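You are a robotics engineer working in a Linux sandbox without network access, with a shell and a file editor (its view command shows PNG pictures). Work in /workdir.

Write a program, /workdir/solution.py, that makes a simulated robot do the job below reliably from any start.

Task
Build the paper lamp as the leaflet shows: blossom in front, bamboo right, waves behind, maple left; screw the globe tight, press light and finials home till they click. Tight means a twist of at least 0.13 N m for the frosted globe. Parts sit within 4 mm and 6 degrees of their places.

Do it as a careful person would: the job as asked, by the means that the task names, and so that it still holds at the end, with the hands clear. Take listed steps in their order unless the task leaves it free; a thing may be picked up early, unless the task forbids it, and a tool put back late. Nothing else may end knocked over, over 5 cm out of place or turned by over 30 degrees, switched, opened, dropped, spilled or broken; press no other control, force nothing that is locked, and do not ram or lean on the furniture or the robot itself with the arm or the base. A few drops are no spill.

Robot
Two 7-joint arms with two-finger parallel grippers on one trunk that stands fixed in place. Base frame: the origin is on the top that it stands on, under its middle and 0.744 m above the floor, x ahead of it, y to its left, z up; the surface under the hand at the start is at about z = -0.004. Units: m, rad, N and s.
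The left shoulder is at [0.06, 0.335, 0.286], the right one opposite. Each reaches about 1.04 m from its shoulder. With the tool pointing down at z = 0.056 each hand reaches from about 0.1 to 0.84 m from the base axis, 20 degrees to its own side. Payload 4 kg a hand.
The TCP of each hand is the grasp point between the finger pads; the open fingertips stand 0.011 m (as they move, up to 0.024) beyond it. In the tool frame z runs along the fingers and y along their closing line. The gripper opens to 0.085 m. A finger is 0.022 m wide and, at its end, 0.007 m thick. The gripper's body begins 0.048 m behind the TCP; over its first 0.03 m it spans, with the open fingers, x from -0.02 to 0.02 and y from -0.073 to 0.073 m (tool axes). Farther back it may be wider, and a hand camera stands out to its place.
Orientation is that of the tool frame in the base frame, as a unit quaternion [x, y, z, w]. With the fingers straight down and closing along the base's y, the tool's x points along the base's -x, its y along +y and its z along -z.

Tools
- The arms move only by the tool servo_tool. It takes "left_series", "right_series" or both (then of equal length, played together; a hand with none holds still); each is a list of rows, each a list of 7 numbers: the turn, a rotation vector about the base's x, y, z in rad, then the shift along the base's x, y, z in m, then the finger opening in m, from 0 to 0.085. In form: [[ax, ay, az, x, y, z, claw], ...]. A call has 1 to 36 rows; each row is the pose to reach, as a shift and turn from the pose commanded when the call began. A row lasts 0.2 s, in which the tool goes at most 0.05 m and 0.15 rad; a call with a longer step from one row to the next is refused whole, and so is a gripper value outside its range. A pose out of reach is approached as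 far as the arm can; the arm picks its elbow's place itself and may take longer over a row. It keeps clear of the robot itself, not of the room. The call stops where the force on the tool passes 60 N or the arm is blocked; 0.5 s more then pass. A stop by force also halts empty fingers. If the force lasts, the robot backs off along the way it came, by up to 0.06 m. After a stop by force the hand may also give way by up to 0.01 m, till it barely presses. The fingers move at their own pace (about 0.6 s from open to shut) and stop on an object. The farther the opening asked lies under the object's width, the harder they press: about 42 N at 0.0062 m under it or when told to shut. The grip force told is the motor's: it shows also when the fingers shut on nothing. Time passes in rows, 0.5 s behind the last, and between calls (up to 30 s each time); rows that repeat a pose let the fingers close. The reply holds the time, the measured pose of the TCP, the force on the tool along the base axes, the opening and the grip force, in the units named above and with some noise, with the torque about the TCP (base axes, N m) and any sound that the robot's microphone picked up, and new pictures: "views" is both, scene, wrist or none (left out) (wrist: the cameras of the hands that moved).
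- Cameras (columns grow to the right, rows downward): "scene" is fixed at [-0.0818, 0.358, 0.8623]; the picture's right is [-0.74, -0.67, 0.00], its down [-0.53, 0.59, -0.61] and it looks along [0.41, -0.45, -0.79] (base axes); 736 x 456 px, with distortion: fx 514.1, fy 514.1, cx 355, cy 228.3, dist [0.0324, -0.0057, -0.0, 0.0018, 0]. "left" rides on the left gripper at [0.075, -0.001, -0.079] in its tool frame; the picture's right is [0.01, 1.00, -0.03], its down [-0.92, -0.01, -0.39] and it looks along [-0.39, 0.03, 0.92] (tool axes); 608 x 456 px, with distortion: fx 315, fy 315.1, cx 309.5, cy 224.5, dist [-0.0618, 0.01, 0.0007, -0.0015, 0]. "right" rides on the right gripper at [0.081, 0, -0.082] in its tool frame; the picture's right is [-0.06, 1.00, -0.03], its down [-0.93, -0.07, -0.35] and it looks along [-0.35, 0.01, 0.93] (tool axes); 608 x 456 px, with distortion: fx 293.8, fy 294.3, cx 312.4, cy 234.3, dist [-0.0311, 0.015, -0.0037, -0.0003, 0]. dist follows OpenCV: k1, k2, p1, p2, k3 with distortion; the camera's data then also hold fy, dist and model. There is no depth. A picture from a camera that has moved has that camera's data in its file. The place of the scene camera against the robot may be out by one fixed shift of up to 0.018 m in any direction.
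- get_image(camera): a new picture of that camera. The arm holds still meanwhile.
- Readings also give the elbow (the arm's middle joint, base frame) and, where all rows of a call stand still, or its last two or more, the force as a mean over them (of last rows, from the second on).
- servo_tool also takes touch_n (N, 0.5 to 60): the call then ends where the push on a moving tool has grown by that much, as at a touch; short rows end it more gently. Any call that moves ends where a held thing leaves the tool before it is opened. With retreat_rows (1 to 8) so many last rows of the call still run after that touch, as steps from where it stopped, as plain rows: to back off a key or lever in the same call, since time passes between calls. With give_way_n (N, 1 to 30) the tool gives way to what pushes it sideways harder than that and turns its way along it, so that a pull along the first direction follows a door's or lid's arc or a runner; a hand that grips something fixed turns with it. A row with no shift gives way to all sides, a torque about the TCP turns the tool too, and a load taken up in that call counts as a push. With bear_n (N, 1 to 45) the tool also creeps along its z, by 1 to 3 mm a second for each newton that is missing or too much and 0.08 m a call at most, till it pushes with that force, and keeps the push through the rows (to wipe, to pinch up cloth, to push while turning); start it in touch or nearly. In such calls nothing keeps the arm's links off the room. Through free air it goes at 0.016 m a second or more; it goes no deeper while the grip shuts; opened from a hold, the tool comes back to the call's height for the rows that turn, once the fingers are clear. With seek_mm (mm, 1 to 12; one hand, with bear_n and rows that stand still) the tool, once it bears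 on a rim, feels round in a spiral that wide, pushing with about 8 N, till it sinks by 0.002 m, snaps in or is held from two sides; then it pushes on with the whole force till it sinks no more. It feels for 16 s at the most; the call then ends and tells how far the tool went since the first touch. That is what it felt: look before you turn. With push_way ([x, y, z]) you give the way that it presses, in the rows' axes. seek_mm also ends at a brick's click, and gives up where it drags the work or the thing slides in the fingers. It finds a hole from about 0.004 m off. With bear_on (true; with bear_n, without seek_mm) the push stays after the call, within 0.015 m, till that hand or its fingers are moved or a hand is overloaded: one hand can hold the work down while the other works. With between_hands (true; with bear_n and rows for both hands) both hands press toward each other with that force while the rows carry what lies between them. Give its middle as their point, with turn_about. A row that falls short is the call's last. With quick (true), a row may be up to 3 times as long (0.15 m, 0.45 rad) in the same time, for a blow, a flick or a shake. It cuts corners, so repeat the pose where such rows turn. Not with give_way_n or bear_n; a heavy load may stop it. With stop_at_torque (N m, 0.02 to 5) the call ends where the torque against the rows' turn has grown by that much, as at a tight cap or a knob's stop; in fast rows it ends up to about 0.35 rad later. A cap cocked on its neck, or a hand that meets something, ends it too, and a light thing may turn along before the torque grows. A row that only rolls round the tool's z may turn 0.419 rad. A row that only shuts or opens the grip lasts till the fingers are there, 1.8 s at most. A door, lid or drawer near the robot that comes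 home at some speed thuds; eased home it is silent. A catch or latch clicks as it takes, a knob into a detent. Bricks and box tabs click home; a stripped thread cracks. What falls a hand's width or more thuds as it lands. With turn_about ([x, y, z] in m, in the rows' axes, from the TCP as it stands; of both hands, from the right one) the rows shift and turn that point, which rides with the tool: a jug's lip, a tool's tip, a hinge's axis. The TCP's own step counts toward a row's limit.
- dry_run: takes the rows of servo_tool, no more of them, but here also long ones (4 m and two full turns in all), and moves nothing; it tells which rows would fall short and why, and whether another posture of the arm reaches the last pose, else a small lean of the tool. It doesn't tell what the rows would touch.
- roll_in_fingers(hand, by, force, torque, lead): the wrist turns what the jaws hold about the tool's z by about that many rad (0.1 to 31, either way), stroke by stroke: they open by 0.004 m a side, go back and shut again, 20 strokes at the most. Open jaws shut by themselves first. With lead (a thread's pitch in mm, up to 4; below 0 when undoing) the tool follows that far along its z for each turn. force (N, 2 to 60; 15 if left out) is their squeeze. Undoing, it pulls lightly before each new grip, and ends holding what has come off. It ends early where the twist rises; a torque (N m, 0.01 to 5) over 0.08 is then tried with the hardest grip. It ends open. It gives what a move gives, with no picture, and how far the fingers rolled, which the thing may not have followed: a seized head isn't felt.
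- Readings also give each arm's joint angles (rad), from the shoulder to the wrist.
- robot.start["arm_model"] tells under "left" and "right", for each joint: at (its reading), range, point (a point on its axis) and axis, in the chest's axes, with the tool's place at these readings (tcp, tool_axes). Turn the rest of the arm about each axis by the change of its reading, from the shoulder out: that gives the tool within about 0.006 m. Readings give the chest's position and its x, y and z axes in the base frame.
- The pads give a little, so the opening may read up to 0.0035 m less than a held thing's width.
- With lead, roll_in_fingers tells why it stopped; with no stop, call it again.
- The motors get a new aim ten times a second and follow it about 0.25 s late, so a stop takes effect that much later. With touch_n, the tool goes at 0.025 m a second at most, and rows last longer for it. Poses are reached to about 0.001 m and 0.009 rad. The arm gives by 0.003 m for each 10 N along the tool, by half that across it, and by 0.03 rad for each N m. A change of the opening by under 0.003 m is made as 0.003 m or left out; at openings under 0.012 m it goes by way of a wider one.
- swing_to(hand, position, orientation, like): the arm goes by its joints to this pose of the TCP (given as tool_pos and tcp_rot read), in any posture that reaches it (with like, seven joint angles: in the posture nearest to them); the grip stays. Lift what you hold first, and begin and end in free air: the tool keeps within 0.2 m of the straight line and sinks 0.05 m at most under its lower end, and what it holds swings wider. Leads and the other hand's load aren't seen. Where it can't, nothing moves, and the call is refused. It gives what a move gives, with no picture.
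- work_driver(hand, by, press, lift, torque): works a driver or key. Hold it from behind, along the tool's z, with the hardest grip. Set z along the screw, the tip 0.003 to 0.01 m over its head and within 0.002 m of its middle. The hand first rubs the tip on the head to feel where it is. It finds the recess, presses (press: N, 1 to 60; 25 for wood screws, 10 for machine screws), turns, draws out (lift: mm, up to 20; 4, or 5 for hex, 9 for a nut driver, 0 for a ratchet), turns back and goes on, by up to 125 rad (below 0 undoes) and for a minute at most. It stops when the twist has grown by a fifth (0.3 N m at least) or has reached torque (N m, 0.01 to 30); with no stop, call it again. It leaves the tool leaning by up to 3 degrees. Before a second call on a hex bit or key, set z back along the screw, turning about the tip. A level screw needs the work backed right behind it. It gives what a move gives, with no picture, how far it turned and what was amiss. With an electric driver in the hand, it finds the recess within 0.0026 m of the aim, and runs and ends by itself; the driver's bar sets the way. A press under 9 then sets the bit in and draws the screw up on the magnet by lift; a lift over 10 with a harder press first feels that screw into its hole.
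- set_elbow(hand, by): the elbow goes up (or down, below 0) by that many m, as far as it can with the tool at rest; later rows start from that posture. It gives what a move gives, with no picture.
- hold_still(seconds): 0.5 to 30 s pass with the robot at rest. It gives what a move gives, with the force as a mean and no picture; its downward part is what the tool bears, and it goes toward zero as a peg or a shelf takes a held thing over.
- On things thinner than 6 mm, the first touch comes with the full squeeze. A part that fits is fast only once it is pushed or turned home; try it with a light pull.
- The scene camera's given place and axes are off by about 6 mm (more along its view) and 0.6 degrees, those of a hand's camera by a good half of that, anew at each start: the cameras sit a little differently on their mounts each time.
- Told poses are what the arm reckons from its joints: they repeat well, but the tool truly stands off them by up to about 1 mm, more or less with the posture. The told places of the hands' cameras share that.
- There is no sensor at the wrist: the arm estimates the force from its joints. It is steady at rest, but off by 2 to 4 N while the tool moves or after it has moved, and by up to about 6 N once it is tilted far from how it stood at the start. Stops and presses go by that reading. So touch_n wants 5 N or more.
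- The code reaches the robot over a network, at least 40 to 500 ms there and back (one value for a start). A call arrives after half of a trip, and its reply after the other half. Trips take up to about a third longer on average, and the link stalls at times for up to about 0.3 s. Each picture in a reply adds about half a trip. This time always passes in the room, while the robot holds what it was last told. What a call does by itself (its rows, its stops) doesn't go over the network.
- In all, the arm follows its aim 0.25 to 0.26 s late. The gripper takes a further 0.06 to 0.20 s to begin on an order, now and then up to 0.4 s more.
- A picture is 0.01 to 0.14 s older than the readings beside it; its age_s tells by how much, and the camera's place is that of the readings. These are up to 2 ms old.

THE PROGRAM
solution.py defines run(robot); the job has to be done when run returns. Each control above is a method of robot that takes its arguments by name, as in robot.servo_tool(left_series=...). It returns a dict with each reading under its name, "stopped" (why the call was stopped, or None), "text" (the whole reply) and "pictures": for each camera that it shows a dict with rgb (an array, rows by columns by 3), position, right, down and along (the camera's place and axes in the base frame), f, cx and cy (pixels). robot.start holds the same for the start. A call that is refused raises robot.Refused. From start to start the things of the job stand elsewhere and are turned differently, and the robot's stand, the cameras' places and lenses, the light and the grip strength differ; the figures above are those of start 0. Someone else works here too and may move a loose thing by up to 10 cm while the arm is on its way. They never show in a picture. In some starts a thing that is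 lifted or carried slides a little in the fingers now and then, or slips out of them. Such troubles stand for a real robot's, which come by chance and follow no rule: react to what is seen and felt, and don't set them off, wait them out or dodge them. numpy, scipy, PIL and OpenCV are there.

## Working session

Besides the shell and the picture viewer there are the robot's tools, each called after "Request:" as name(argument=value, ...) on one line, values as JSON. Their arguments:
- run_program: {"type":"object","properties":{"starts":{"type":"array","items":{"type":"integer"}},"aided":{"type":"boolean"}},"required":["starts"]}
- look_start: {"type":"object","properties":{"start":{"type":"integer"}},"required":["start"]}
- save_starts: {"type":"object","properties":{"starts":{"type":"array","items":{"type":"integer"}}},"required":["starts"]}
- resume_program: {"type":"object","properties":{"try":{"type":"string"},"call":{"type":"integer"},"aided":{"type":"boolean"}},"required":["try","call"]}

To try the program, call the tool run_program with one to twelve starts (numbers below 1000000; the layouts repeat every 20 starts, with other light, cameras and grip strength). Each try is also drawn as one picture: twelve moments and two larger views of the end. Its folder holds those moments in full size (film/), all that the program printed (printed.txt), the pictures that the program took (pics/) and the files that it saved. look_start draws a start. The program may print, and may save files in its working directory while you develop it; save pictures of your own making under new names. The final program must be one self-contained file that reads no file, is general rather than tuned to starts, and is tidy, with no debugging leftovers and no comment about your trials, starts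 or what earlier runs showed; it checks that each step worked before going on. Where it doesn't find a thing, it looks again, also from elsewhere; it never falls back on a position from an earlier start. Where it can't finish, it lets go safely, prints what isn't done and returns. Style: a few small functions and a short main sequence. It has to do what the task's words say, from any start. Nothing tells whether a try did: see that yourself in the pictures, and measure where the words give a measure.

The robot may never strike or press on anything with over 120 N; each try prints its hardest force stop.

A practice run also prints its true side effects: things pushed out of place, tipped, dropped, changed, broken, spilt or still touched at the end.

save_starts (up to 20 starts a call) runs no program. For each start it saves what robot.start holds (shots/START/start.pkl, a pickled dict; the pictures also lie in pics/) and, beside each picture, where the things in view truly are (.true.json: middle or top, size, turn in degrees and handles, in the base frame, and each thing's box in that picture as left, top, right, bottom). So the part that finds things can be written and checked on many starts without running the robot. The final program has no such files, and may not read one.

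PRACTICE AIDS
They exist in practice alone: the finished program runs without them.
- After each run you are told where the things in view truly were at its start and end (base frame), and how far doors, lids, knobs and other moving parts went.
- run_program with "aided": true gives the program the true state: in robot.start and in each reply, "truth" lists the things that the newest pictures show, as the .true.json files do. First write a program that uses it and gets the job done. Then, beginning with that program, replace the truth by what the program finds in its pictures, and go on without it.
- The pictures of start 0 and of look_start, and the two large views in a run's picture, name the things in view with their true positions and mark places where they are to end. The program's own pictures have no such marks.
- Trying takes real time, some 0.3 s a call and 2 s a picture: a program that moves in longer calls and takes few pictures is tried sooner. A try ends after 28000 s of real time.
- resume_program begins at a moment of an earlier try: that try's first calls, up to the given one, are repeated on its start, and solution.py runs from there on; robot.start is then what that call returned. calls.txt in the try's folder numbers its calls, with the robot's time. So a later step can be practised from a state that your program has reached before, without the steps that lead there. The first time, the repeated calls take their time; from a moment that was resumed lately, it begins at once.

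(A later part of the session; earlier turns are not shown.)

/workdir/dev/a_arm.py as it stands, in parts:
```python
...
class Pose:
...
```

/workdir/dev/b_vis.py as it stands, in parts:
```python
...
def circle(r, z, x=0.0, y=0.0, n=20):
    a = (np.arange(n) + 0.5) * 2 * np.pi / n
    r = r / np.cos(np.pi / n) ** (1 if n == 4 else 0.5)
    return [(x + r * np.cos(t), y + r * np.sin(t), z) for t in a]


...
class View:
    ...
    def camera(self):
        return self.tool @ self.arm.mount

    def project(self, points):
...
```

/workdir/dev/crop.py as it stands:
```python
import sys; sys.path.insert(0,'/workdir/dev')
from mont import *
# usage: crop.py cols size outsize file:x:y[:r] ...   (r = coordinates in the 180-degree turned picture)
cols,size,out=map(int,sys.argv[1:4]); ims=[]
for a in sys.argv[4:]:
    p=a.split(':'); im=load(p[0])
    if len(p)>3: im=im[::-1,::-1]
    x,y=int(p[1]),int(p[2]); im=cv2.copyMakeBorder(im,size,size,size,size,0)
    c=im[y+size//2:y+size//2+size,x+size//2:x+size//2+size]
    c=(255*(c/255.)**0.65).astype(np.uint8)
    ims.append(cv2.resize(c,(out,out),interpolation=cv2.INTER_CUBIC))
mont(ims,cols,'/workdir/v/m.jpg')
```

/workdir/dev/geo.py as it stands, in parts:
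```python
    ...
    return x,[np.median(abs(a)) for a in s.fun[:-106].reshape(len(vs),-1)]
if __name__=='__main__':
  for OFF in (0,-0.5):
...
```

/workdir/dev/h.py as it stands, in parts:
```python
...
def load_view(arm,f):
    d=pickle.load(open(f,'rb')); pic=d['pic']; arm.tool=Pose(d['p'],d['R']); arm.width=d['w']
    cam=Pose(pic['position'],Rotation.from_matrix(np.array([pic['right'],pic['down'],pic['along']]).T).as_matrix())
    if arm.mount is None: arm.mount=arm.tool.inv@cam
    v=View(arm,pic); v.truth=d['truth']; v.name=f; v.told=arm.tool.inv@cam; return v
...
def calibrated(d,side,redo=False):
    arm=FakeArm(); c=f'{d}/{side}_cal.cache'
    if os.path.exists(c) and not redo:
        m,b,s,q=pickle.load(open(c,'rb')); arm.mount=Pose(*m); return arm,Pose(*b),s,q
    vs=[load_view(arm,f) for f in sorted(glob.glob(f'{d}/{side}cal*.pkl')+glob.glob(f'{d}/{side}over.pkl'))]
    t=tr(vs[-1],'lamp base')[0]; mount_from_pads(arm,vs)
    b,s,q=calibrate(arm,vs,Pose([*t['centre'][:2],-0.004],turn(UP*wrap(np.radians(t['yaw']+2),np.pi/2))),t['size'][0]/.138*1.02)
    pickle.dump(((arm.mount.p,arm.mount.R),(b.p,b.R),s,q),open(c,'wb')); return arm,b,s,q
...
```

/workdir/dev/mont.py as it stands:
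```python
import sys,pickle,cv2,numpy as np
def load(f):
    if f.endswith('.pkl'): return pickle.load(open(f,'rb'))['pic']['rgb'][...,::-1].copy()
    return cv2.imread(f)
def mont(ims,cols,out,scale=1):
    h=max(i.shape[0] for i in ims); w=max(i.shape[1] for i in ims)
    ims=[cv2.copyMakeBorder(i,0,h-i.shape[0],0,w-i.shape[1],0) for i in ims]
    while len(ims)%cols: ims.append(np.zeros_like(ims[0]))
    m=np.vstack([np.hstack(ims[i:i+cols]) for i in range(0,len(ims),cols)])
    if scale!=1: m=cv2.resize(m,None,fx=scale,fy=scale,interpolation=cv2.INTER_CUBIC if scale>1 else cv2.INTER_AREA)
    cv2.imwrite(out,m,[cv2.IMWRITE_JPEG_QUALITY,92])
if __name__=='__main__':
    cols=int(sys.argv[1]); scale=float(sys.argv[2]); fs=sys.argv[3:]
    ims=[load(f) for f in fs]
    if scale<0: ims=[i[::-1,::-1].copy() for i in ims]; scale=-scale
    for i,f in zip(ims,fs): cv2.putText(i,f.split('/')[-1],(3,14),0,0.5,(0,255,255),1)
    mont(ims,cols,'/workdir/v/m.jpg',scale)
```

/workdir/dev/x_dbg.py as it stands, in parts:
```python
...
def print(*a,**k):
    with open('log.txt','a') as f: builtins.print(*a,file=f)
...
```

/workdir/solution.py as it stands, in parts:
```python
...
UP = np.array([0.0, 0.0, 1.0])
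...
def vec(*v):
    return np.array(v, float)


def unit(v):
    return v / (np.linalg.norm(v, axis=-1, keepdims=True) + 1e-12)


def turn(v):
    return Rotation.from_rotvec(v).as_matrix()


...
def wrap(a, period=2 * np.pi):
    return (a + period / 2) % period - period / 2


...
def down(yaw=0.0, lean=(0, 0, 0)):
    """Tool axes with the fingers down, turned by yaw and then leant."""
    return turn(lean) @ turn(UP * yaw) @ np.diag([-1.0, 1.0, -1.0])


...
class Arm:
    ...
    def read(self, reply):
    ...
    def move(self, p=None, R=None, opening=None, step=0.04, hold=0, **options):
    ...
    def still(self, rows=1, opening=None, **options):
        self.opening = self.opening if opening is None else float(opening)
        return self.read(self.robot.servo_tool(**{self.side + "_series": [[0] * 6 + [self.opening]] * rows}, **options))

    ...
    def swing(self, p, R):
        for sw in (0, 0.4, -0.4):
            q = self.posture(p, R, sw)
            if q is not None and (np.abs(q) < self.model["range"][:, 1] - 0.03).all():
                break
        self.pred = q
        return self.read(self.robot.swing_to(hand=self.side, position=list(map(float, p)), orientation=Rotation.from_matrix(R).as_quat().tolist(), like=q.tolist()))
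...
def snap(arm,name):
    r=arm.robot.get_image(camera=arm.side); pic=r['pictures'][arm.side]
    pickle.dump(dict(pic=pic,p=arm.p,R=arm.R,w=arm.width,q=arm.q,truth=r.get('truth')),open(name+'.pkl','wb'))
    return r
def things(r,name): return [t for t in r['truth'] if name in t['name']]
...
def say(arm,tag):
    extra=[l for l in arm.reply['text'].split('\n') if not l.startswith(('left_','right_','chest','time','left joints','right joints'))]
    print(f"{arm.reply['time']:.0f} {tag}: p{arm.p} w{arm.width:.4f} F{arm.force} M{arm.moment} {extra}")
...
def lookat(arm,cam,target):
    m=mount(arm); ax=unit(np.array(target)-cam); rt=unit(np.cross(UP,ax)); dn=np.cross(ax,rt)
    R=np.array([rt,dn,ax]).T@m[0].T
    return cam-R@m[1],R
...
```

View /workdir/v/m.jpg

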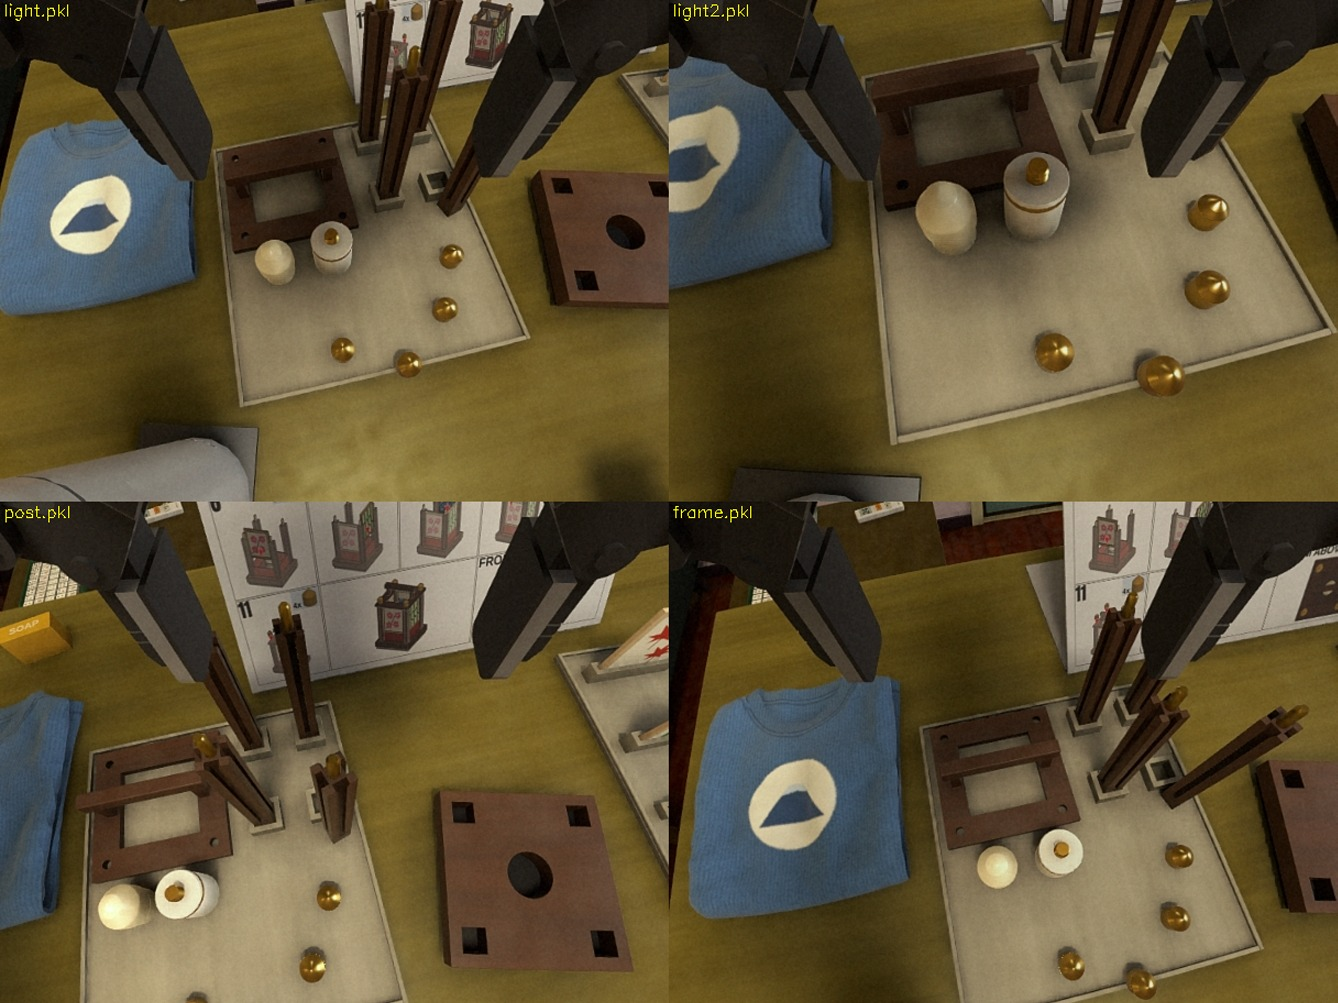

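```bash
cd /workdir && cat >> dev/h.py <<'EOF'
def backproject(v,uv,z):
    P=vec(0.3,0,z); L=v.lens; d=v.camera.R@vec((uv[0]-L['cx'])/L['f'],(uv[1]-L['cy'])/L['f'],1); P=v.camera.p+d*(z-v.camera.p[2])/d[2]
    for _ in range(5):
        u=v.project(P); J=np.c_[v.project(P+X*1e-4)-u,v.project(P+Y*1e-4)-u]/1e-4; P[:2]+=np.linalg.solve(J,np.array(uv)-u)
    return P
EOF
cat > /tmp/t2.py <<'EOF'
exec(open('/workdir/dev/h.py').read())
np.set_printoptions(precision=4)
arm,b,s,q=calibrated('/workdir/runs/003_start0','l')
v=load_view(arm,'/workdir/runs/002_start0/light2.pkl')
for x,y in((1208,288),(1053,352)): print(backproject(v,(607-(x-669)/1.1,455-y/1.1),0.011))
v=load_view(arm,'/workdir/runs/002_start0/post.pkl')
print(backproject(v,(607-312/1.1,455-(967-502)/1.1),0.011))
print(v.truth)
EOF
python3 /tmp/t2.py | cut -c1-900; python3 -c "
import pickle;d=pickle.load(open('/workdir/shots/0/start.pkl','rb'));print(d['arm_model']['right'])"
```

```text
[0.2134 0.1208 0.011 ]
[0.1778 0.2123 0.011 ]
[0.2133 0.121  0.011 ]
[{'name': 'lamp base', 'centre': [0.282, -0.053, 0.011], 'size': [0.137, 0.137, 0.03], 'yaw': -92.0, 'tilt': 0, 'foot_top_z': [-0.004, 0.026]}, {'name': 'grooved post', 'centre': [0.406, 0.183, 0.087], 'size': [0.018, 0.018, 0.17], 'yaw': 103.0, 'tilt': 0, 'foot_top_z': [0.002, 0.172]}, {'name': 'grooved post', 'centre': [0.418, 0.131, 0.087], 'size': [0.018, 0.018, 0.17], 'yaw': 103.0, 'tilt': 0, 'foot_top_z': [0.002, 0.172]}, {'name': 'grooved post', 'centre': [0.334, 0.167, 0.087], 'size': [0.018, 0.018, 0.17], 'yaw': 103.0, 'tilt': 0, 'foot_top_z': [0.002, 0.172]}, {'name': 'grooved post', 'centre': [0.322, 0.102, 0.087], 'size': [0.018, 0.018, 0.17], 'yaw': 121.0, 'tilt': 0, 'foot_top_z': [0.002, 0.172]}, {'name': 'lacquered slat', 'centre': [0.317, -0.378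, 0.018], 'size': [0.088, 0.004, 0.032], 'yaw': 101.0, 'tilt': 0, 'foot_top_z': [0.002, 0.034]}, {'name': 'blossom panel', 'centr
{'at': [-0.36757, 0.43773, -0.8978, 1.39993, 0.34034, 1.46468, 2.62288], 'range': [[-3.05433, 3.05433], [-2.19911, 2.19911], [-3.05433, 3.05433], [0.03491, 2.53073], [-3.05433, 3.05433], [-2.04204, 2.04204], [-3.05433, 3.05433]], 'point': [[0.06, -0.33, -0.1283], [0.0581, -0.335, 0.0], [0.139, -0.373, 0.1906], [0.2195, -0.3997, 0.3832], [0.3966, -0.2916, 0.3632], [0.488, -0.2392, 0.3519], [0.4879, -0.2392, 0.1844]], 'axis': [[0.0, 0.0, 1.0], [0.3594, 0.9332, 0.0], [-0.3956, 0.1524, -0.9057], [-0.4369, 0.8362, 0.3315], [-0.8633, -0.4933, 0.1064], [-0.4961, 0.8682, -0.0005], [0.0001, 0.0007, 1.0]], 'slides': [False, False, False, False, False, False, False], 'tcp': [0.4879, -0.2392, 0.0424], 'tool_axes': [[-1.0, -0.0004, 0.0001], [-0.0004, 1.0, -0.0007], [-0.0001, -0.0007, -1.0]]}
```

```bash
cd /workdir && sed -n '1,/^def run(robot)/p' dev/old_arm_e5.py | head -n -1 > dev/old_lib.py && cat > dev/e6.py <<'EOF'
def run(robot):
    L,R=Arm(robot,'left'),Arm(robot,'right'); T=robot.start
    for a in(L,R): a.move([a.p[0],a.p[1],0.42])
    H=vec(0.36,-0.12,0.50)
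    def lsw(p,Rr): L.read(robot.swing_to(hand='left',position=p.tolist(),orientation=Rotation.from_matrix(Rr).as_quat().tolist()))
    def lmv(p):
        n=int(np.linalg.norm(p-L.p)/0.04)+1
        L.read(robot.servo_tool(left_series=[[0,0,0,*((p-L.p)*min(1,(i+1)/n)),0.085] for i in range(n+2)]))
    def shot(name):
        pic=robot.get_image(camera='left')['pictures']['left']
        pickle.dump(dict(pic=pic,p=L.p,R=L.R,w=L.width,q=L.q,truth=dict(p=R.p,R=R.R,w=R.width)),open(name+'.pkl','wb'))
    p0,R0=lookat(L,H+[0,0.42,0.09],H+[0,0,0.09])
    far=p0+[0,0.2,0.1]
    lsw(far,R0); say(L,'left'); R.swing(H,down(np.pi/2)); lmv(p0+[0,-0.1,0])
    for w in(0.085,0.04,0.0): R.still(3,w); shot(f'handx{int(w*1000)}')
    R.move(H,down(np.pi),hold=2); shot('handy')
    for n,zg,w,dz in(('finial',0.0255,0.04,0.02),('light',0.044,0.06,0.02),('globe',0.03,0.06,0.01),('post',0.135,0.035,0.11),('frame',0.048,0.04,0.03),('slat',0.036,0.02,0.02),('panel',0.104,0.02,0.06)):
        lmv(far)
        if n=='finial': p=vec(0.2134,0.1209,0); y=-1.35
        else:
            t=things(T,n)[-1]; p=np.array(t['centre']); y=np.radians(t['yaw'])
            y={'post':wrap(y,np.pi/2)-np.pi/2,'frame':wrap(y+1.57,np.pi)-1.57-np.pi*(wrap(y+1.57,np.pi)-1.57>0),'slat':wrap(y+1.57,np.pi)-1.57,'panel':wrap(y+1.57,np.pi)-1.57}.get(n,-1.35)
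        p[2]=0.002+zg
        R.swing(vec(p[0],p[1],0.33),down(y)); R.move(p+[0,0,0.06],down(y),w); R.move(p,down(y),step=0.02); R.move(p,down(y)); R.still(2,0.0); say(R,n)
        R.move(p+[0,0,0.03],down(y),step=0.01); R.move(vec(p[0],p[1],0.4),down(y)); R.swing(H,down(np.pi/2)); say(R,'H'); snap(R,n+'_own')
        lmv(p0+[0,-0.27,-0.09-dz]); shot(n+'_a')
        lmv(p0+[0,-0.29,-0.15-dz]); shot(n+'_c')
        lmv(p0+[0,-0.25,-0.09-dz]); R.move(H,down(np.pi),hold=2); shot(n+'_b')
        lmv(far); R.swing(vec(p[0],p[1],0.4),down(y)); R.move(p+[0,0,0.03],down(y)); R.move(p+[0,0,0.03],down(y)); R.move(p,down(y),step=0.004,touch_n=8); R.still(2,w); R.move(vec(p[0],p[1],0.33),down(y))
EOF
cat dev/old_lib.py dev/e6.py > solution.py
```

```text
(no output)
```

Request:
run_program(starts=[0], aided=true)

```text
start 0: the program crashed; ended at 3 s after 4 calls; force stops 0; side effects: none; picture: runs/008_start0/film.png
truly, at the start (base frame, m): lamp base middle [0.282, -0.053, 0.011], turned -92.0 degrees; grooved post middle [0.405, 0.183, 0.087], turned 103.0 degrees; grooved post middle [0.417, 0.131, 0.087], turned 103.0 degrees; grooved post middle [0.333, 0.167, 0.087], turned 103.0 degrees; grooved post middle [0.321, 0.102, 0.087], turned 121.0 degrees; lacquered slat middle [0.317, -0.378, 0.018], turned 101.0 degrees; blossom panel middle [0.438, -0.355, 0.052], turned -79.0 degrees; lacquered slat middle [0.294, -0.257, 0.018], turned 101.0 degrees; bamboo panel middle [0.414, -0.234, 0.052], turned 101.0 degrees; lacquered slat middle [0.358, -0.386, 0.018], turned 97.0 degrees; wave panel middle [0.521, -0.339, 0.052], turned -79.0 degrees; lacquered slat middle [0.347, -0.247, 0.018], turned -79.0 degrees; maple panel middle [0.497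, -0.218, 0.052], turned 101.0 degrees; top frame middle [0.346, 0.271, 0.025], turned 103.0 degrees; battery light middle [0.264, 0.221, 0.03], turned 90.0 degrees; frosted globe middle [0.253, 0.272, 0.028], turned 166.0 degrees
truly, at the end (base frame, m): lamp base middle [0.282, -0.053, 0.011], turned -92.0 degrees; grooved post middle [0.406, 0.183, 0.087], turned 103.0 degrees; grooved post middle [0.418, 0.131, 0.087], turned 103.0 degrees; grooved post middle [0.334, 0.167, 0.087], turned 103.0 degrees; grooved post middle [0.322, 0.102, 0.087], turned 121.0 degrees; lacquered slat middle [0.317, -0.378, 0.018], turned 101.0 degrees; blossom panel middle [0.438, -0.355, 0.052], turned -79.0 degrees; lacquered slat middle [0.294, -0.257, 0.018], turned 101.0 degrees; bamboo panel middle [0.414, -0.234, 0.052], turned 101.0 degrees; lacquered slat middle [0.358, -0.386, 0.018], turned 97.0 degrees; wave panel middle [0.521, -0.339, 0.052], turned -79.0 degrees; lacquered slat middle [0.347, -0.247, 0.018], turned -79.0 degrees; maple panel middle [0.497, -0.218, 0.052], turned 101.0 degrees; top frame middle [0.347, 0.271, 0.025], turned 103.0 degrees; battery light middle [0.265, 0.221, 0.03], turned 90.0 degrees; frosted globe middle [0.254, 0.272, 0.028], turned 166.0 degrees
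Traceback (most recent call last):
  File "solution.py", line 182, in run
    lsw(far,R0); say(L,'left'); R.swing(H,down(np.pi/2)); lmv(p0+[0,-0.1,0])
    ~~~^^^^^^^^
  File "solution.py", line 173, in lsw
    def lsw(p,Rr): L.read(robot.swing_to(hand='left',position=p.tolist(),orientation=Rotation.from_matrix(Rr).as_quat().tolist()))
                          ~~~~~~~~~~~~~~^^^^^^^^^^^^^^^^^^^^^^^^^^^^^^^^^^^^^^^^^^^^^^^^^^^^^^^^^^^^^^^^^^^^^^^^^^^^^^^^^^^^^^^^^
Refused: it found no way there; nothing moved
```

```bash
cd /workdir && python3 - <<'EOF'
import re
s=open('dev/e6.py').read()
s=s.replace("H=vec(0.36,-0.12,0.50)","H=vec(0.50,-0.30,0.45); Z=turn(UP*0.5)")
s=s.replace("H+[0,0.42,0.09]","H+Z@[0,0.42,0.09]").replace("far=p0+[0,0.2,0.1]","far=p0+Z@[0,-0.1,0]")
s=re.sub(r"lmv\(p0\+\[","lmv(p0+Z@[",s)
s=s.replace("down(np.pi/2))","down(np.pi/2+0.5))").replace("down(np.pi),","down(np.pi+0.5),")
s=s.replace("        lmv(far)\n","        if n=='finial': L.swing(vec(0.3,0.6,0.45),down(1.5))\n")
s=s.replace("snap(R,n+'_own')","snap(R,n+'_own'); lsw(far,R0)").replace("lmv(far); R.swing","lmv(far); L.swing(vec(0.3,0.6,0.45),down(1.5)); R.swing")
s=s.replace("lsw(far,R0); say(L,'left'); R.swing(H,down(np.pi/2+0.5));","R.swing(H,down(np.pi/2+0.5)); lsw(far,R0); say(L,'left');")
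open('dev/e6.py','w').write(s)
EOF
cat dev/old_lib.py dev/e6.py > solution.py
```

```text
(no output)
```

Request:
run_program(starts=[0], aided=true)

```text
start 0: the program crashed; ended at 139 s after 59 calls; force stops 0; side effects: andon light is still touched; picture: runs/009_start0/film.png
truly, at the start (base frame, m): lamp base middle [0.282, -0.053, 0.011], turned -92.0 degrees; grooved post middle [0.405, 0.183, 0.087], turned 103.0 degrees; grooved post middle [0.417, 0.131, 0.087], turned 103.0 degrees; grooved post middle [0.333, 0.167, 0.087], turned 103.0 degrees; grooved post middle [0.321, 0.102, 0.087], turned 121.0 degrees; lacquered slat middle [0.317, -0.378, 0.018], turned 101.0 degrees; blossom panel middle [0.438, -0.355, 0.052], turned -79.0 degrees; lacquered slat middle [0.294, -0.257, 0.018], turned 101.0 degrees; bamboo panel middle [0.414, -0.234, 0.052], turned 101.0 degrees; lacquered slat middle [0.358, -0.386, 0.018], turned 97.0 degrees; wave panel middle [0.521, -0.339, 0.052], turned -79.0 degrees; lacquered slat middle [0.347, -0.247, 0.018], turned -79.0 degrees; maple panel middle [0.497, -0.218, 0.052], turned 101.0 degrees; top frame middle [0.346, 0.271, 0.025], turned 103.0 degrees; battery light middle [0.264, 0.221, 0.03], turned 90.0 degrees; frosted globe middle [0.253, 0.272, 0.028], turned 166.0 degrees
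truly, at the end (base frame, m): lamp base middle [0.282, -0.053, 0.011], turned -92.0 degrees; grooved post middle [0.406, 0.183, 0.087], turned 103.0 degrees; grooved post middle [0.418, 0.131, 0.087], turned 103.0 degrees; grooved post middle [0.334, 0.167, 0.087], turned 103.0 degrees; grooved post middle [0.322, 0.102, 0.087], turned 121.0 degrees; lacquered slat middle [0.317, -0.378, 0.018], turned 101.0 degrees; blossom panel middle [0.438, -0.355, 0.052], turned -79.0 degrees; lacquered slat middle [0.294, -0.257, 0.018], turned 101.0 degrees; bamboo panel middle [0.414, -0.234, 0.052], turned 101.0 degrees; lacquered slat middle [0.358, -0.386, 0.018], turned 97.0 degrees; wave panel middle [0.521, -0.339, 0.052], turned -79.0 degrees; lacquered slat middle [0.347, -0.247, 0.018], turned -79.0 degrees; maple panel middle [0.497, -0.218, 0.052], turned 101.0 degrees; top frame middle [0.347, 0.271, 0.025], turned 103.0 degrees; battery light middle [0.5, -0.301, 0.434], turned 17.0 degrees; frosted globe middle [0.254, 0.272, 0.028], turned 166.0 degrees
Traceback (most recent call last):
  File "solution.py", line 197, in run
    lmv(far); L.swing(vec(0.3,0.6,0.45),down(1.5)); R.swing(vec(p[0],p[1],0.4),down(y)); R.move(p+[0,0,0.03],down(y)); R.move(p+[0,0,0.03],down(y)); R.move(p,down(y),step=0.004,touch_n=8); R.still(2,w); R.move(vec(p[0],p[1],0.33),down(y))
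                                                    ~~~~~~~^^^^^^^^^^^^^^^^^^^^^^^^^^^^
  File "solution.py", line 143, in swing
    return self.read(self.robot.swing_to(hand=self.side, position=list(map(float, p)), orientation=Rotation.from_matrix(R).as_quat().tolist(), like=q.tolist()))
                                                                                                                                                    ^^^^^^^^
AttributeError: 'NoneType' object has no attribute 'tolist'
```

```bash
cd /workdir && python3 - <<'EOF'
s=open('dev/e6.py').read()
s=s.replace("('finial',0.0255,0.04,0.02),('light',0.044,0.06,0.02),","")
s=s.replace("p[2]=0.002+zg","p[2]=0.002+zg; hz={'frame':0.235,'post':0.34}.get(n,0.28)").replace("p[1],0.33)","p[1],hz)").replace("p[1],0.4)","p[1],hz)")
s=s.replace("R.swing(H,down(np.pi/2+0.5)); say(R,'H')","R.move(vec(0.35,-0.1,0.35),down(y)); R.swing(H,down(np.pi/2+0.5)); say(R,'H')")
s=s.replace("R.swing(vec(p[0],p[1],hz),down(y))","R.swing(vec(0.35,-0.1,0.35),down(y)); R.move(vec(p[0],p[1],hz),down(y))")
open('dev/e6.py','w').write(s)
EOF
cat dev/old_lib.py dev/e6.py > solution.py; python3 dev/mont.py 3 -0.8 runs/009_start0/{handx85,handx0,handy,finial_a,finial_c,finial_own}.pkl
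```

```text
(no output)
```

Request:
run_program(starts=[0], aided=true)

```text
start 0: the program crashed; ended at 28 s after 15 calls; force stops 0; side effects: none; picture: runs/010_start0/film.png
truly, at the start (base frame, m): lamp base middle [0.282, -0.053, 0.011], turned -92.0 degrees; grooved post middle [0.405, 0.183, 0.087], turned 103.0 degrees; grooved post middle [0.417, 0.131, 0.087], turned 103.0 degrees; grooved post middle [0.333, 0.167, 0.087], turned 103.0 degrees; grooved post middle [0.321, 0.102, 0.087], turned 121.0 degrees; lacquered slat middle [0.317, -0.378, 0.018], turned 101.0 degrees; blossom panel middle [0.438, -0.355, 0.052], turned -79.0 degrees; lacquered slat middle [0.294, -0.257, 0.018], turned 101.0 degrees; bamboo panel middle [0.414, -0.234, 0.052], turned 101.0 degrees; lacquered slat middle [0.358, -0.386, 0.018], turned 97.0 degrees; wave panel middle [0.521, -0.339, 0.052], turned -79.0 degrees; lacquered slat middle [0.347, -0.247, 0.018], turned -79.0 degrees; maple panel middle [0.497, -0.218, 0.052], turned 101.0 degrees; top frame middle [0.346, 0.271, 0.025], turned 103.0 degrees; battery light middle [0.264, 0.221, 0.03], turned 90.0 degrees; frosted globe middle [0.253, 0.272, 0.028], turned 166.0 degrees
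truly, at the end (base frame, m): lamp base middle [0.282, -0.053, 0.011], turned -92.0 degrees; grooved post middle [0.406, 0.183, 0.087], turned 103.0 degrees; grooved post middle [0.418, 0.131, 0.087], turned 103.0 degrees; grooved post middle [0.334, 0.167, 0.087], turned 103.0 degrees; grooved post middle [0.322, 0.102, 0.087], turned 121.0 degrees; lacquered slat middle [0.317, -0.378, 0.018], turned 101.0 degrees; blossom panel middle [0.438, -0.355, 0.052], turned -79.0 degrees; lacquered slat middle [0.294, -0.257, 0.018], turned 101.0 degrees; bamboo panel middle [0.414, -0.234, 0.052], turned 101.0 degrees; lacquered slat middle [0.358, -0.386, 0.018], turned 97.0 degrees; wave panel middle [0.521, -0.339, 0.052], turned -79.0 degrees; lacquered slat middle [0.347, -0.247, 0.018], turned -79.0 degrees; maple panel middle [0.497, -0.218, 0.052], turned 101.0 degrees; top frame middle [0.347, 0.271, 0.025], turned 103.0 degrees; battery light middle [0.265, 0.221, 0.03], turned 90.0 degrees; frosted globe middle [0.254, 0.272, 0.028], turned 166.0 degrees
Traceback (most recent call last):
  File "solution.py", line 192, in run
    R.swing(vec(0.35,-0.1,0.35),down(y)); R.move(vec(p[0],p[1],hz),down(y)); R.move(p+[0,0,0.06],down(y),w); R.move(p,down(y),step=0.02); R.move(p,down(y)); R.still(2,0.0); say(R,n)
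    ~~~~~~~^^^^^^^^^^^^^^^^^^^^^^^^^^^^^
  File "solution.py", line 143, in swing
    return self.read(self.robot.swing_to(hand=self.side, position=list(map(float, p)), orientation=Rotation.from_matrix(R).as_quat().tolist(), like=q.tolist()))
                     ~~~~~~~~~~~~~~~~~~~^^^^^^^^^^^^^^^^^^^^^^^^^^^^^^^^^^^^^^^^^^^^^^^^^^^^^^^^^^^^^^^^^^^^^^^^^^^^^^^^^^^^^^^^^^^^^^^^^^^^^^^^^^^^^^^^^^^^^^^
Refused: it found no way there; nothing moved
```

View /workdir/v/m.jpg

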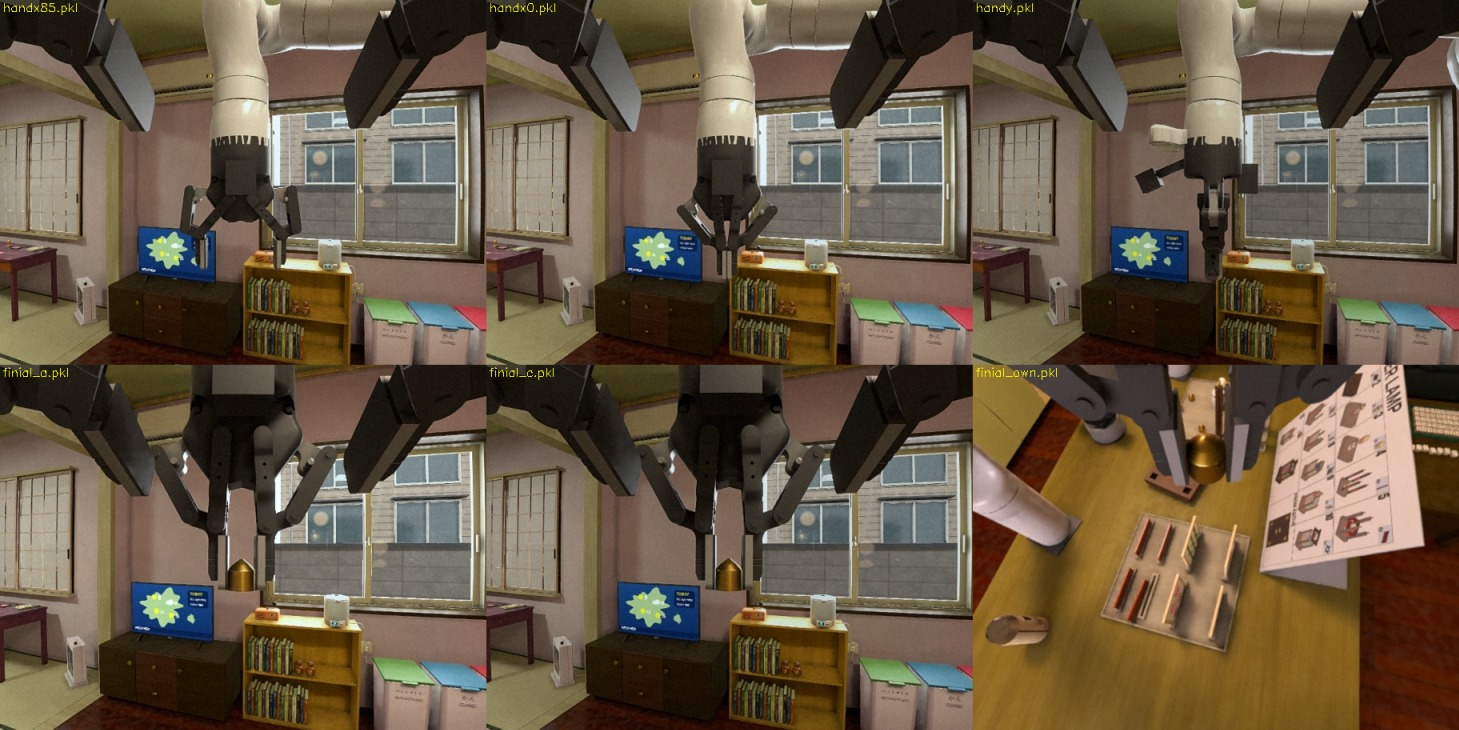

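```bash
cd /workdir && sed -i "s/if n=='finial': L.swing/if n=='globe': L.swing/; s/H=vec(0.50,-0.30,0.45)/H=vec(0.56,-0.30,0.45)/" dev/e6.py && cat dev/old_lib.py dev/e6.py > solution.py; cat runs/009_start0/log.txt | cut -c1-200; cat > /tmp/t3.py <<'EOF'
exec(open('/workdir/dev/h.py').read())
def side(f,half,zs,ppm,step):
    arm,b,s,q=calibrated('/workdir/runs/003_start0','l'); v=load_view(arm,f); T=Pose(v.truth['p'],v.truth['R'])
    e=T.inv(v.camera.p); u=unit(np.cross(UP,e)); print(f,e*1000,u,v.truth['w'])
    a=np.arange(-half*ppm,half*ppm+1)/ppm; z=np.arange(zs[0]*ppm,zs[1]*ppm+1)/ppm
    P=T((a[None,:,None]*u+z[:,None,None]*UP)/1000); uv=v.project(P).astype(np.float32)
    im=cv2.remap(v.lens['rgb'][...,::-1].copy(),uv[...,0],uv[...,1],cv2.INTER_CUBIC); im=(255*(im/255.)**.7).astype(np.uint8)
    for aa in range(-(half//step)*step,half+1,step):
        cv2.putText(im,str(aa),(int((aa+half)*ppm)-8,10),0,0.3,(0,255,255))
        for zz in range(-(-zs[0]//step)*step,zs[1]+1,step):
            cv2.circle(im,(int((aa+half)*ppm),int((zz-zs[0])*ppm)),1,(0,255,0),-1); cv2.putText(im,str(zz),(0,int((zz-zs[0])*ppm)+3),0,0.3,(0,255,255))
    return im
if __name__=='__main__':
    mont([side(f'/workdir/runs/009_start0/{n}.pkl',110,(-230,40),2,20) for n in('handx85','handx0','handy')],3,'/workdir/v/m.jpg')
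EOF
python3 /tmp/t3.py
```

```text
18 left: p[ 0.3943 -0.1101  0.5782] w0.0852 F[ 0.7 -1.8  2.2] M[0.34 0.36 0.08] []
43 finial: p[0.2134 0.1216 0.0271] w0.0196 F[ 0.3 -1.  -0.4] M[0.33 0.02 0.14] []
53 H: p[ 0.5001 -0.2997  0.45  ] w0.0196 F[-1.1  2.5 -0.8] M[-0.32 -0.07 -0.01] []
101 light: p[0.2637 0.2208 0.0463] w0.0348 F[ 0.9 -0.3 -0.1] M[0.15 0.03 0.15] []
111 H: p[ 0.4998 -0.2998  0.4497] w0.0348 F[0.6 2.1 0.7] M[-0.11  0.09 -0.08] []
/workdir/runs/009_start0/handx85.pkl [-316.08   -2.54  -92.72] [ 0.01 -1.    0.  ] 0.0852
/workdir/runs/009_start0/handx0.pkl [-316.04   -2.62  -92.72] [ 0.01 -1.    0.  ] 0.0
/workdir/runs/009_start0/handy.pkl [  -0.07 -318.11  -91.5 ] [ 1. -0.  0.] 0.0
```

Request:
run_program(starts=[0], aided=true)

```text
start 0: the program ran to its end; ended at 415 s after 155 calls; force stops 0; side effects: none; picture: runs/011_start0/film.png
truly, at the start (base frame, m): lamp base middle [0.282, -0.053, 0.011], turned -92.0 degrees; grooved post middle [0.405, 0.183, 0.087], turned 103.0 degrees; grooved post middle [0.417, 0.131, 0.087], turned 103.0 degrees; grooved post middle [0.333, 0.167, 0.087], turned 103.0 degrees; grooved post middle [0.321, 0.102, 0.087], turned 121.0 degrees; lacquered slat middle [0.317, -0.378, 0.018], turned 101.0 degrees; blossom panel middle [0.438, -0.355, 0.052], turned -79.0 degrees; lacquered slat middle [0.294, -0.257, 0.018], turned 101.0 degrees; bamboo panel middle [0.414, -0.234, 0.052], turned 101.0 degrees; lacquered slat middle [0.358, -0.386, 0.018], turned 97.0 degrees; wave panel middle [0.521, -0.339, 0.052], turned -79.0 degrees; lacquered slat middle [0.347, -0.247, 0.018], turned -79.0 degrees; maple panel middle [0.497, -0.218, 0.052], turned 101.0 degrees; top frame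 middle [0.346, 0.271, 0.025], turned 103.0 degrees; battery light middle [0.264, 0.221, 0.03], turned 90.0 degrees; frosted globe middle [0.253, 0.272, 0.028], turned 166.0 degrees
truly, at the end (base frame, m): lamp base middle [0.282, -0.053, 0.011], turned -92.0 degrees; grooved post middle [0.406, 0.183, 0.087], turned 103.0 degrees; grooved post middle [0.418, 0.131, 0.087], turned 103.0 degrees; grooved post middle [0.333, 0.167, 0.087], turned 103.0 degrees; grooved post middle [0.322, 0.102, 0.087], turned 121.0 degrees; lacquered slat middle [0.317, -0.378, 0.018], turned 101.0 degrees; blossom panel middle [0.439, -0.355, 0.052], turned -79.0 degrees; lacquered slat middle [0.294, -0.257, 0.018], turned 101.0 degrees; bamboo panel middle [0.416, -0.234, 0.052], turned 101.0 degrees; lacquered slat middle [0.358, -0.386, 0.018], turned 97.0 degrees; wave panel middle [0.521, -0.339, 0.052], turned -79.0 degrees; lacquered slat middle [0.348, -0.247, 0.018], turned -79.0 degrees; maple panel middle [0.5, -0.218, 0.052], turned 101.0 degrees; top frame middle [0.346, 0.27, 0.025], turned 103.0 degrees; battery light middle [0.265, 0.221, 0.03], turned 90.0 degrees; frosted globe middle [0.253, 0.273, 0.028], turned 166.0 degrees
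```

View /workdir/v/m.jpg

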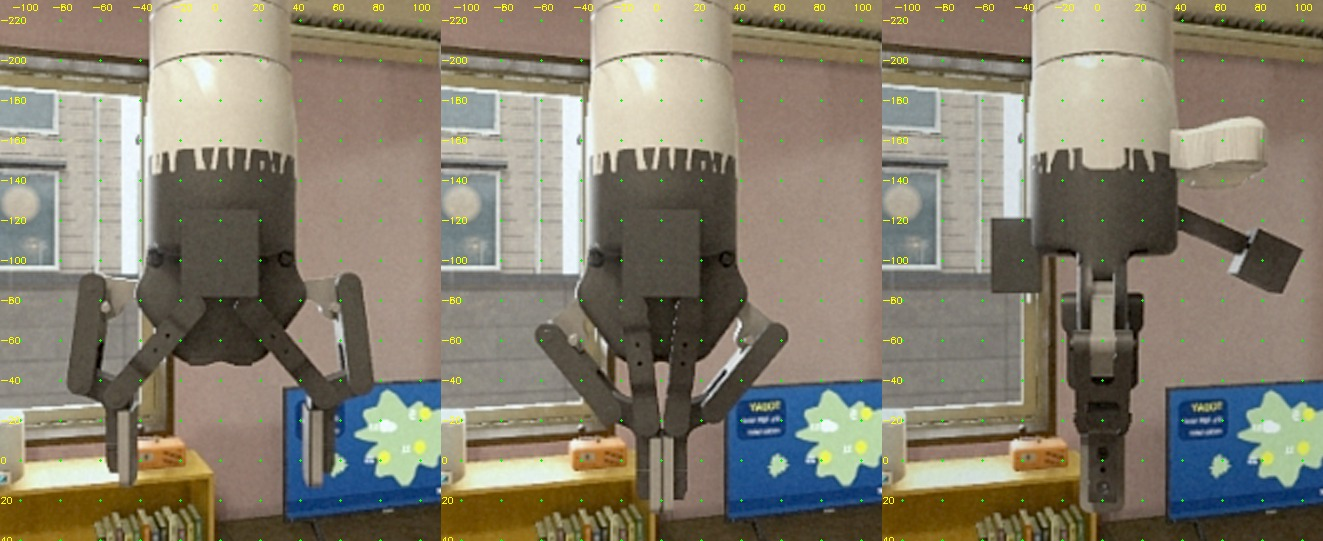

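```bash
cd /workdir
cp /tmp/t3.py dev/side.py; cat > /tmp/t4.py <<'EOF'
__name__='x'
exec(open('/workdir/dev/side.py').read())
A='/workdir/runs/009_start0/';B='/workdir/runs/011_start0/'
mont([side(A+'finial_a.pkl',30,(-25,50),6,10),side(A+'light_a.pkl',30,(-25,50),6,10),side(B+'globe_a.pkl',30,(-35,40),6,10),side(B+'post_a.pkl',30,(-45,30),6,10),side(B+'post_a.pkl',30,(75,150),6,10),side(B+'slat_a.pkl',30,(-25,50),6,10)],3,'/workdir/v/m.jpg')
mont([side(B+'frame_a.pkl',85,(-10,80),4,10),side(B+'frame_b.pkl',85,(-10,80),4,10),side(B+'slat_b.pkl',85,(-10,80),4,10),side(B+'panel_b.pkl',85,(-5,115),4,10)],2,'/workdir/v/m2.jpg')
EOF
python3 /tmp/t4.py
```

```text
/workdir/runs/009_start0/finial_a.pkl [-179.88   -1.69   -3.52] [ 0.01 -1.    0.  ] 0.0196
/workdir/runs/009_start0/light_a.pkl [-179.59   -0.76   -4.55] [ 0. -1.  0.] 0.0348
/workdir/runs/011_start0/globe_a.pkl [-145.63   -1.36    8.52] [ 0.01 -1.    0.  ] 0.0328
/workdir/runs/011_start0/post_a.pkl [-146.24   -2.99  108.53] [ 0.02 -1.    0.  ] 0.0177
/workdir/runs/011_start0/post_a.pkl [-146.24   -2.99  108.53] [ 0.02 -1.    0.  ] 0.0177
/workdir/runs/011_start0/slat_a.pkl [-147.25   -1.54   17.29] [ 0.01 -1.    0.  ] 0.0044
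/workdir/runs/011_start0/frame_a.pkl [-146.87   -1.24   26.84] [ 0.01 -1.    0.  ] 0.0136
/workdir/runs/011_start0/frame_b.pkl [   1.13 -165.79   41.68] [ 1.    0.01 -0.  ] 0.0136
/workdir/runs/011_start0/slat_b.pkl [   1.53 -166.06   17.  ] [ 1.    0.01 -0.  ] 0.0044
/workdir/runs/011_start0/panel_b.pkl [   0.69 -166.89   57.5 ] [ 1.  0. -0.] 0.0044
```

View /workdir/v/m.jpg

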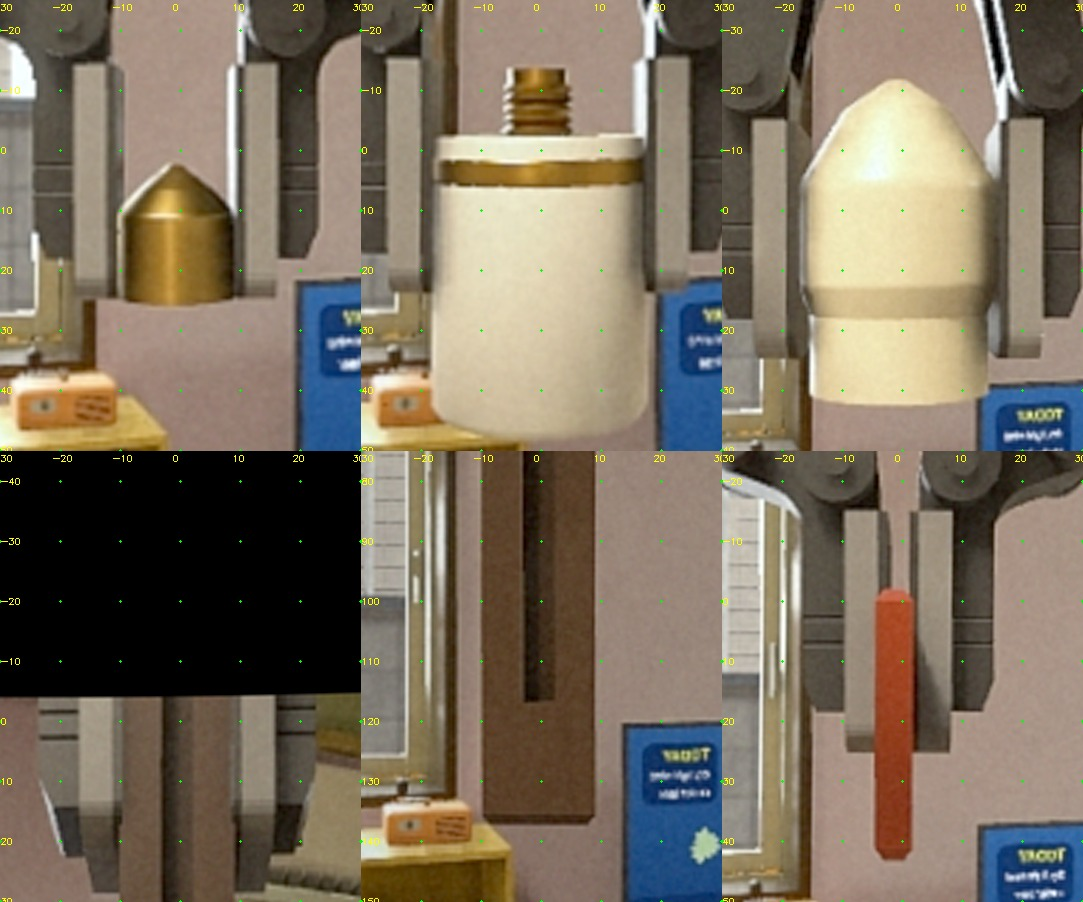

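View /workdir/v/m2.jpg

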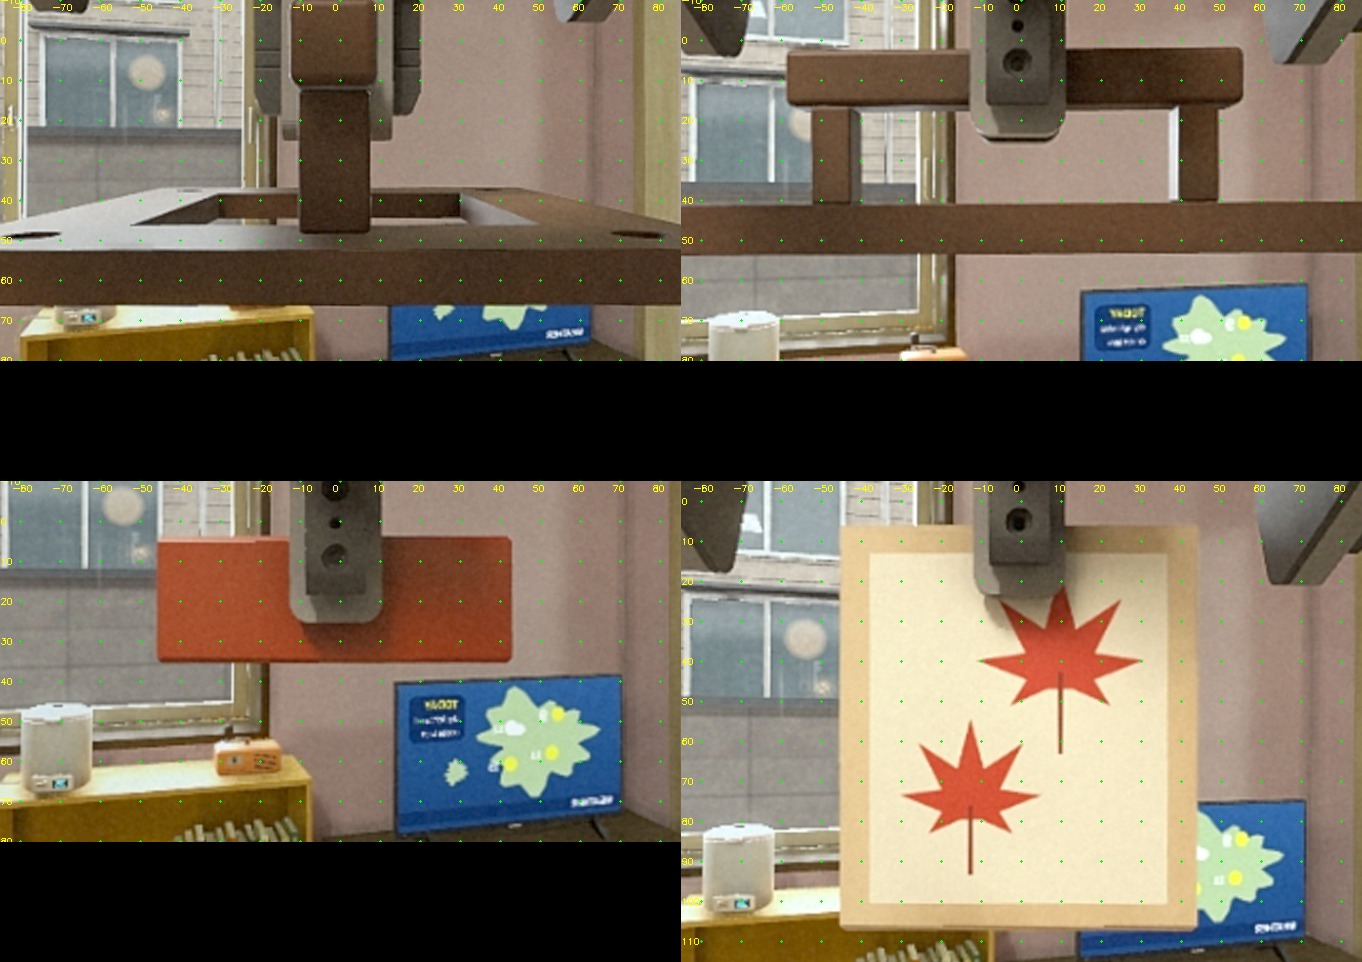

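```bash
cd /workdir && python3 dev/crop.py 3 280 440 runs/009_start0/light_own.pkl:290:140:r runs/011_start0/{globe,post,frame,slat,panel}_own.pkl:290:140:r
```

```text
(no output)
```

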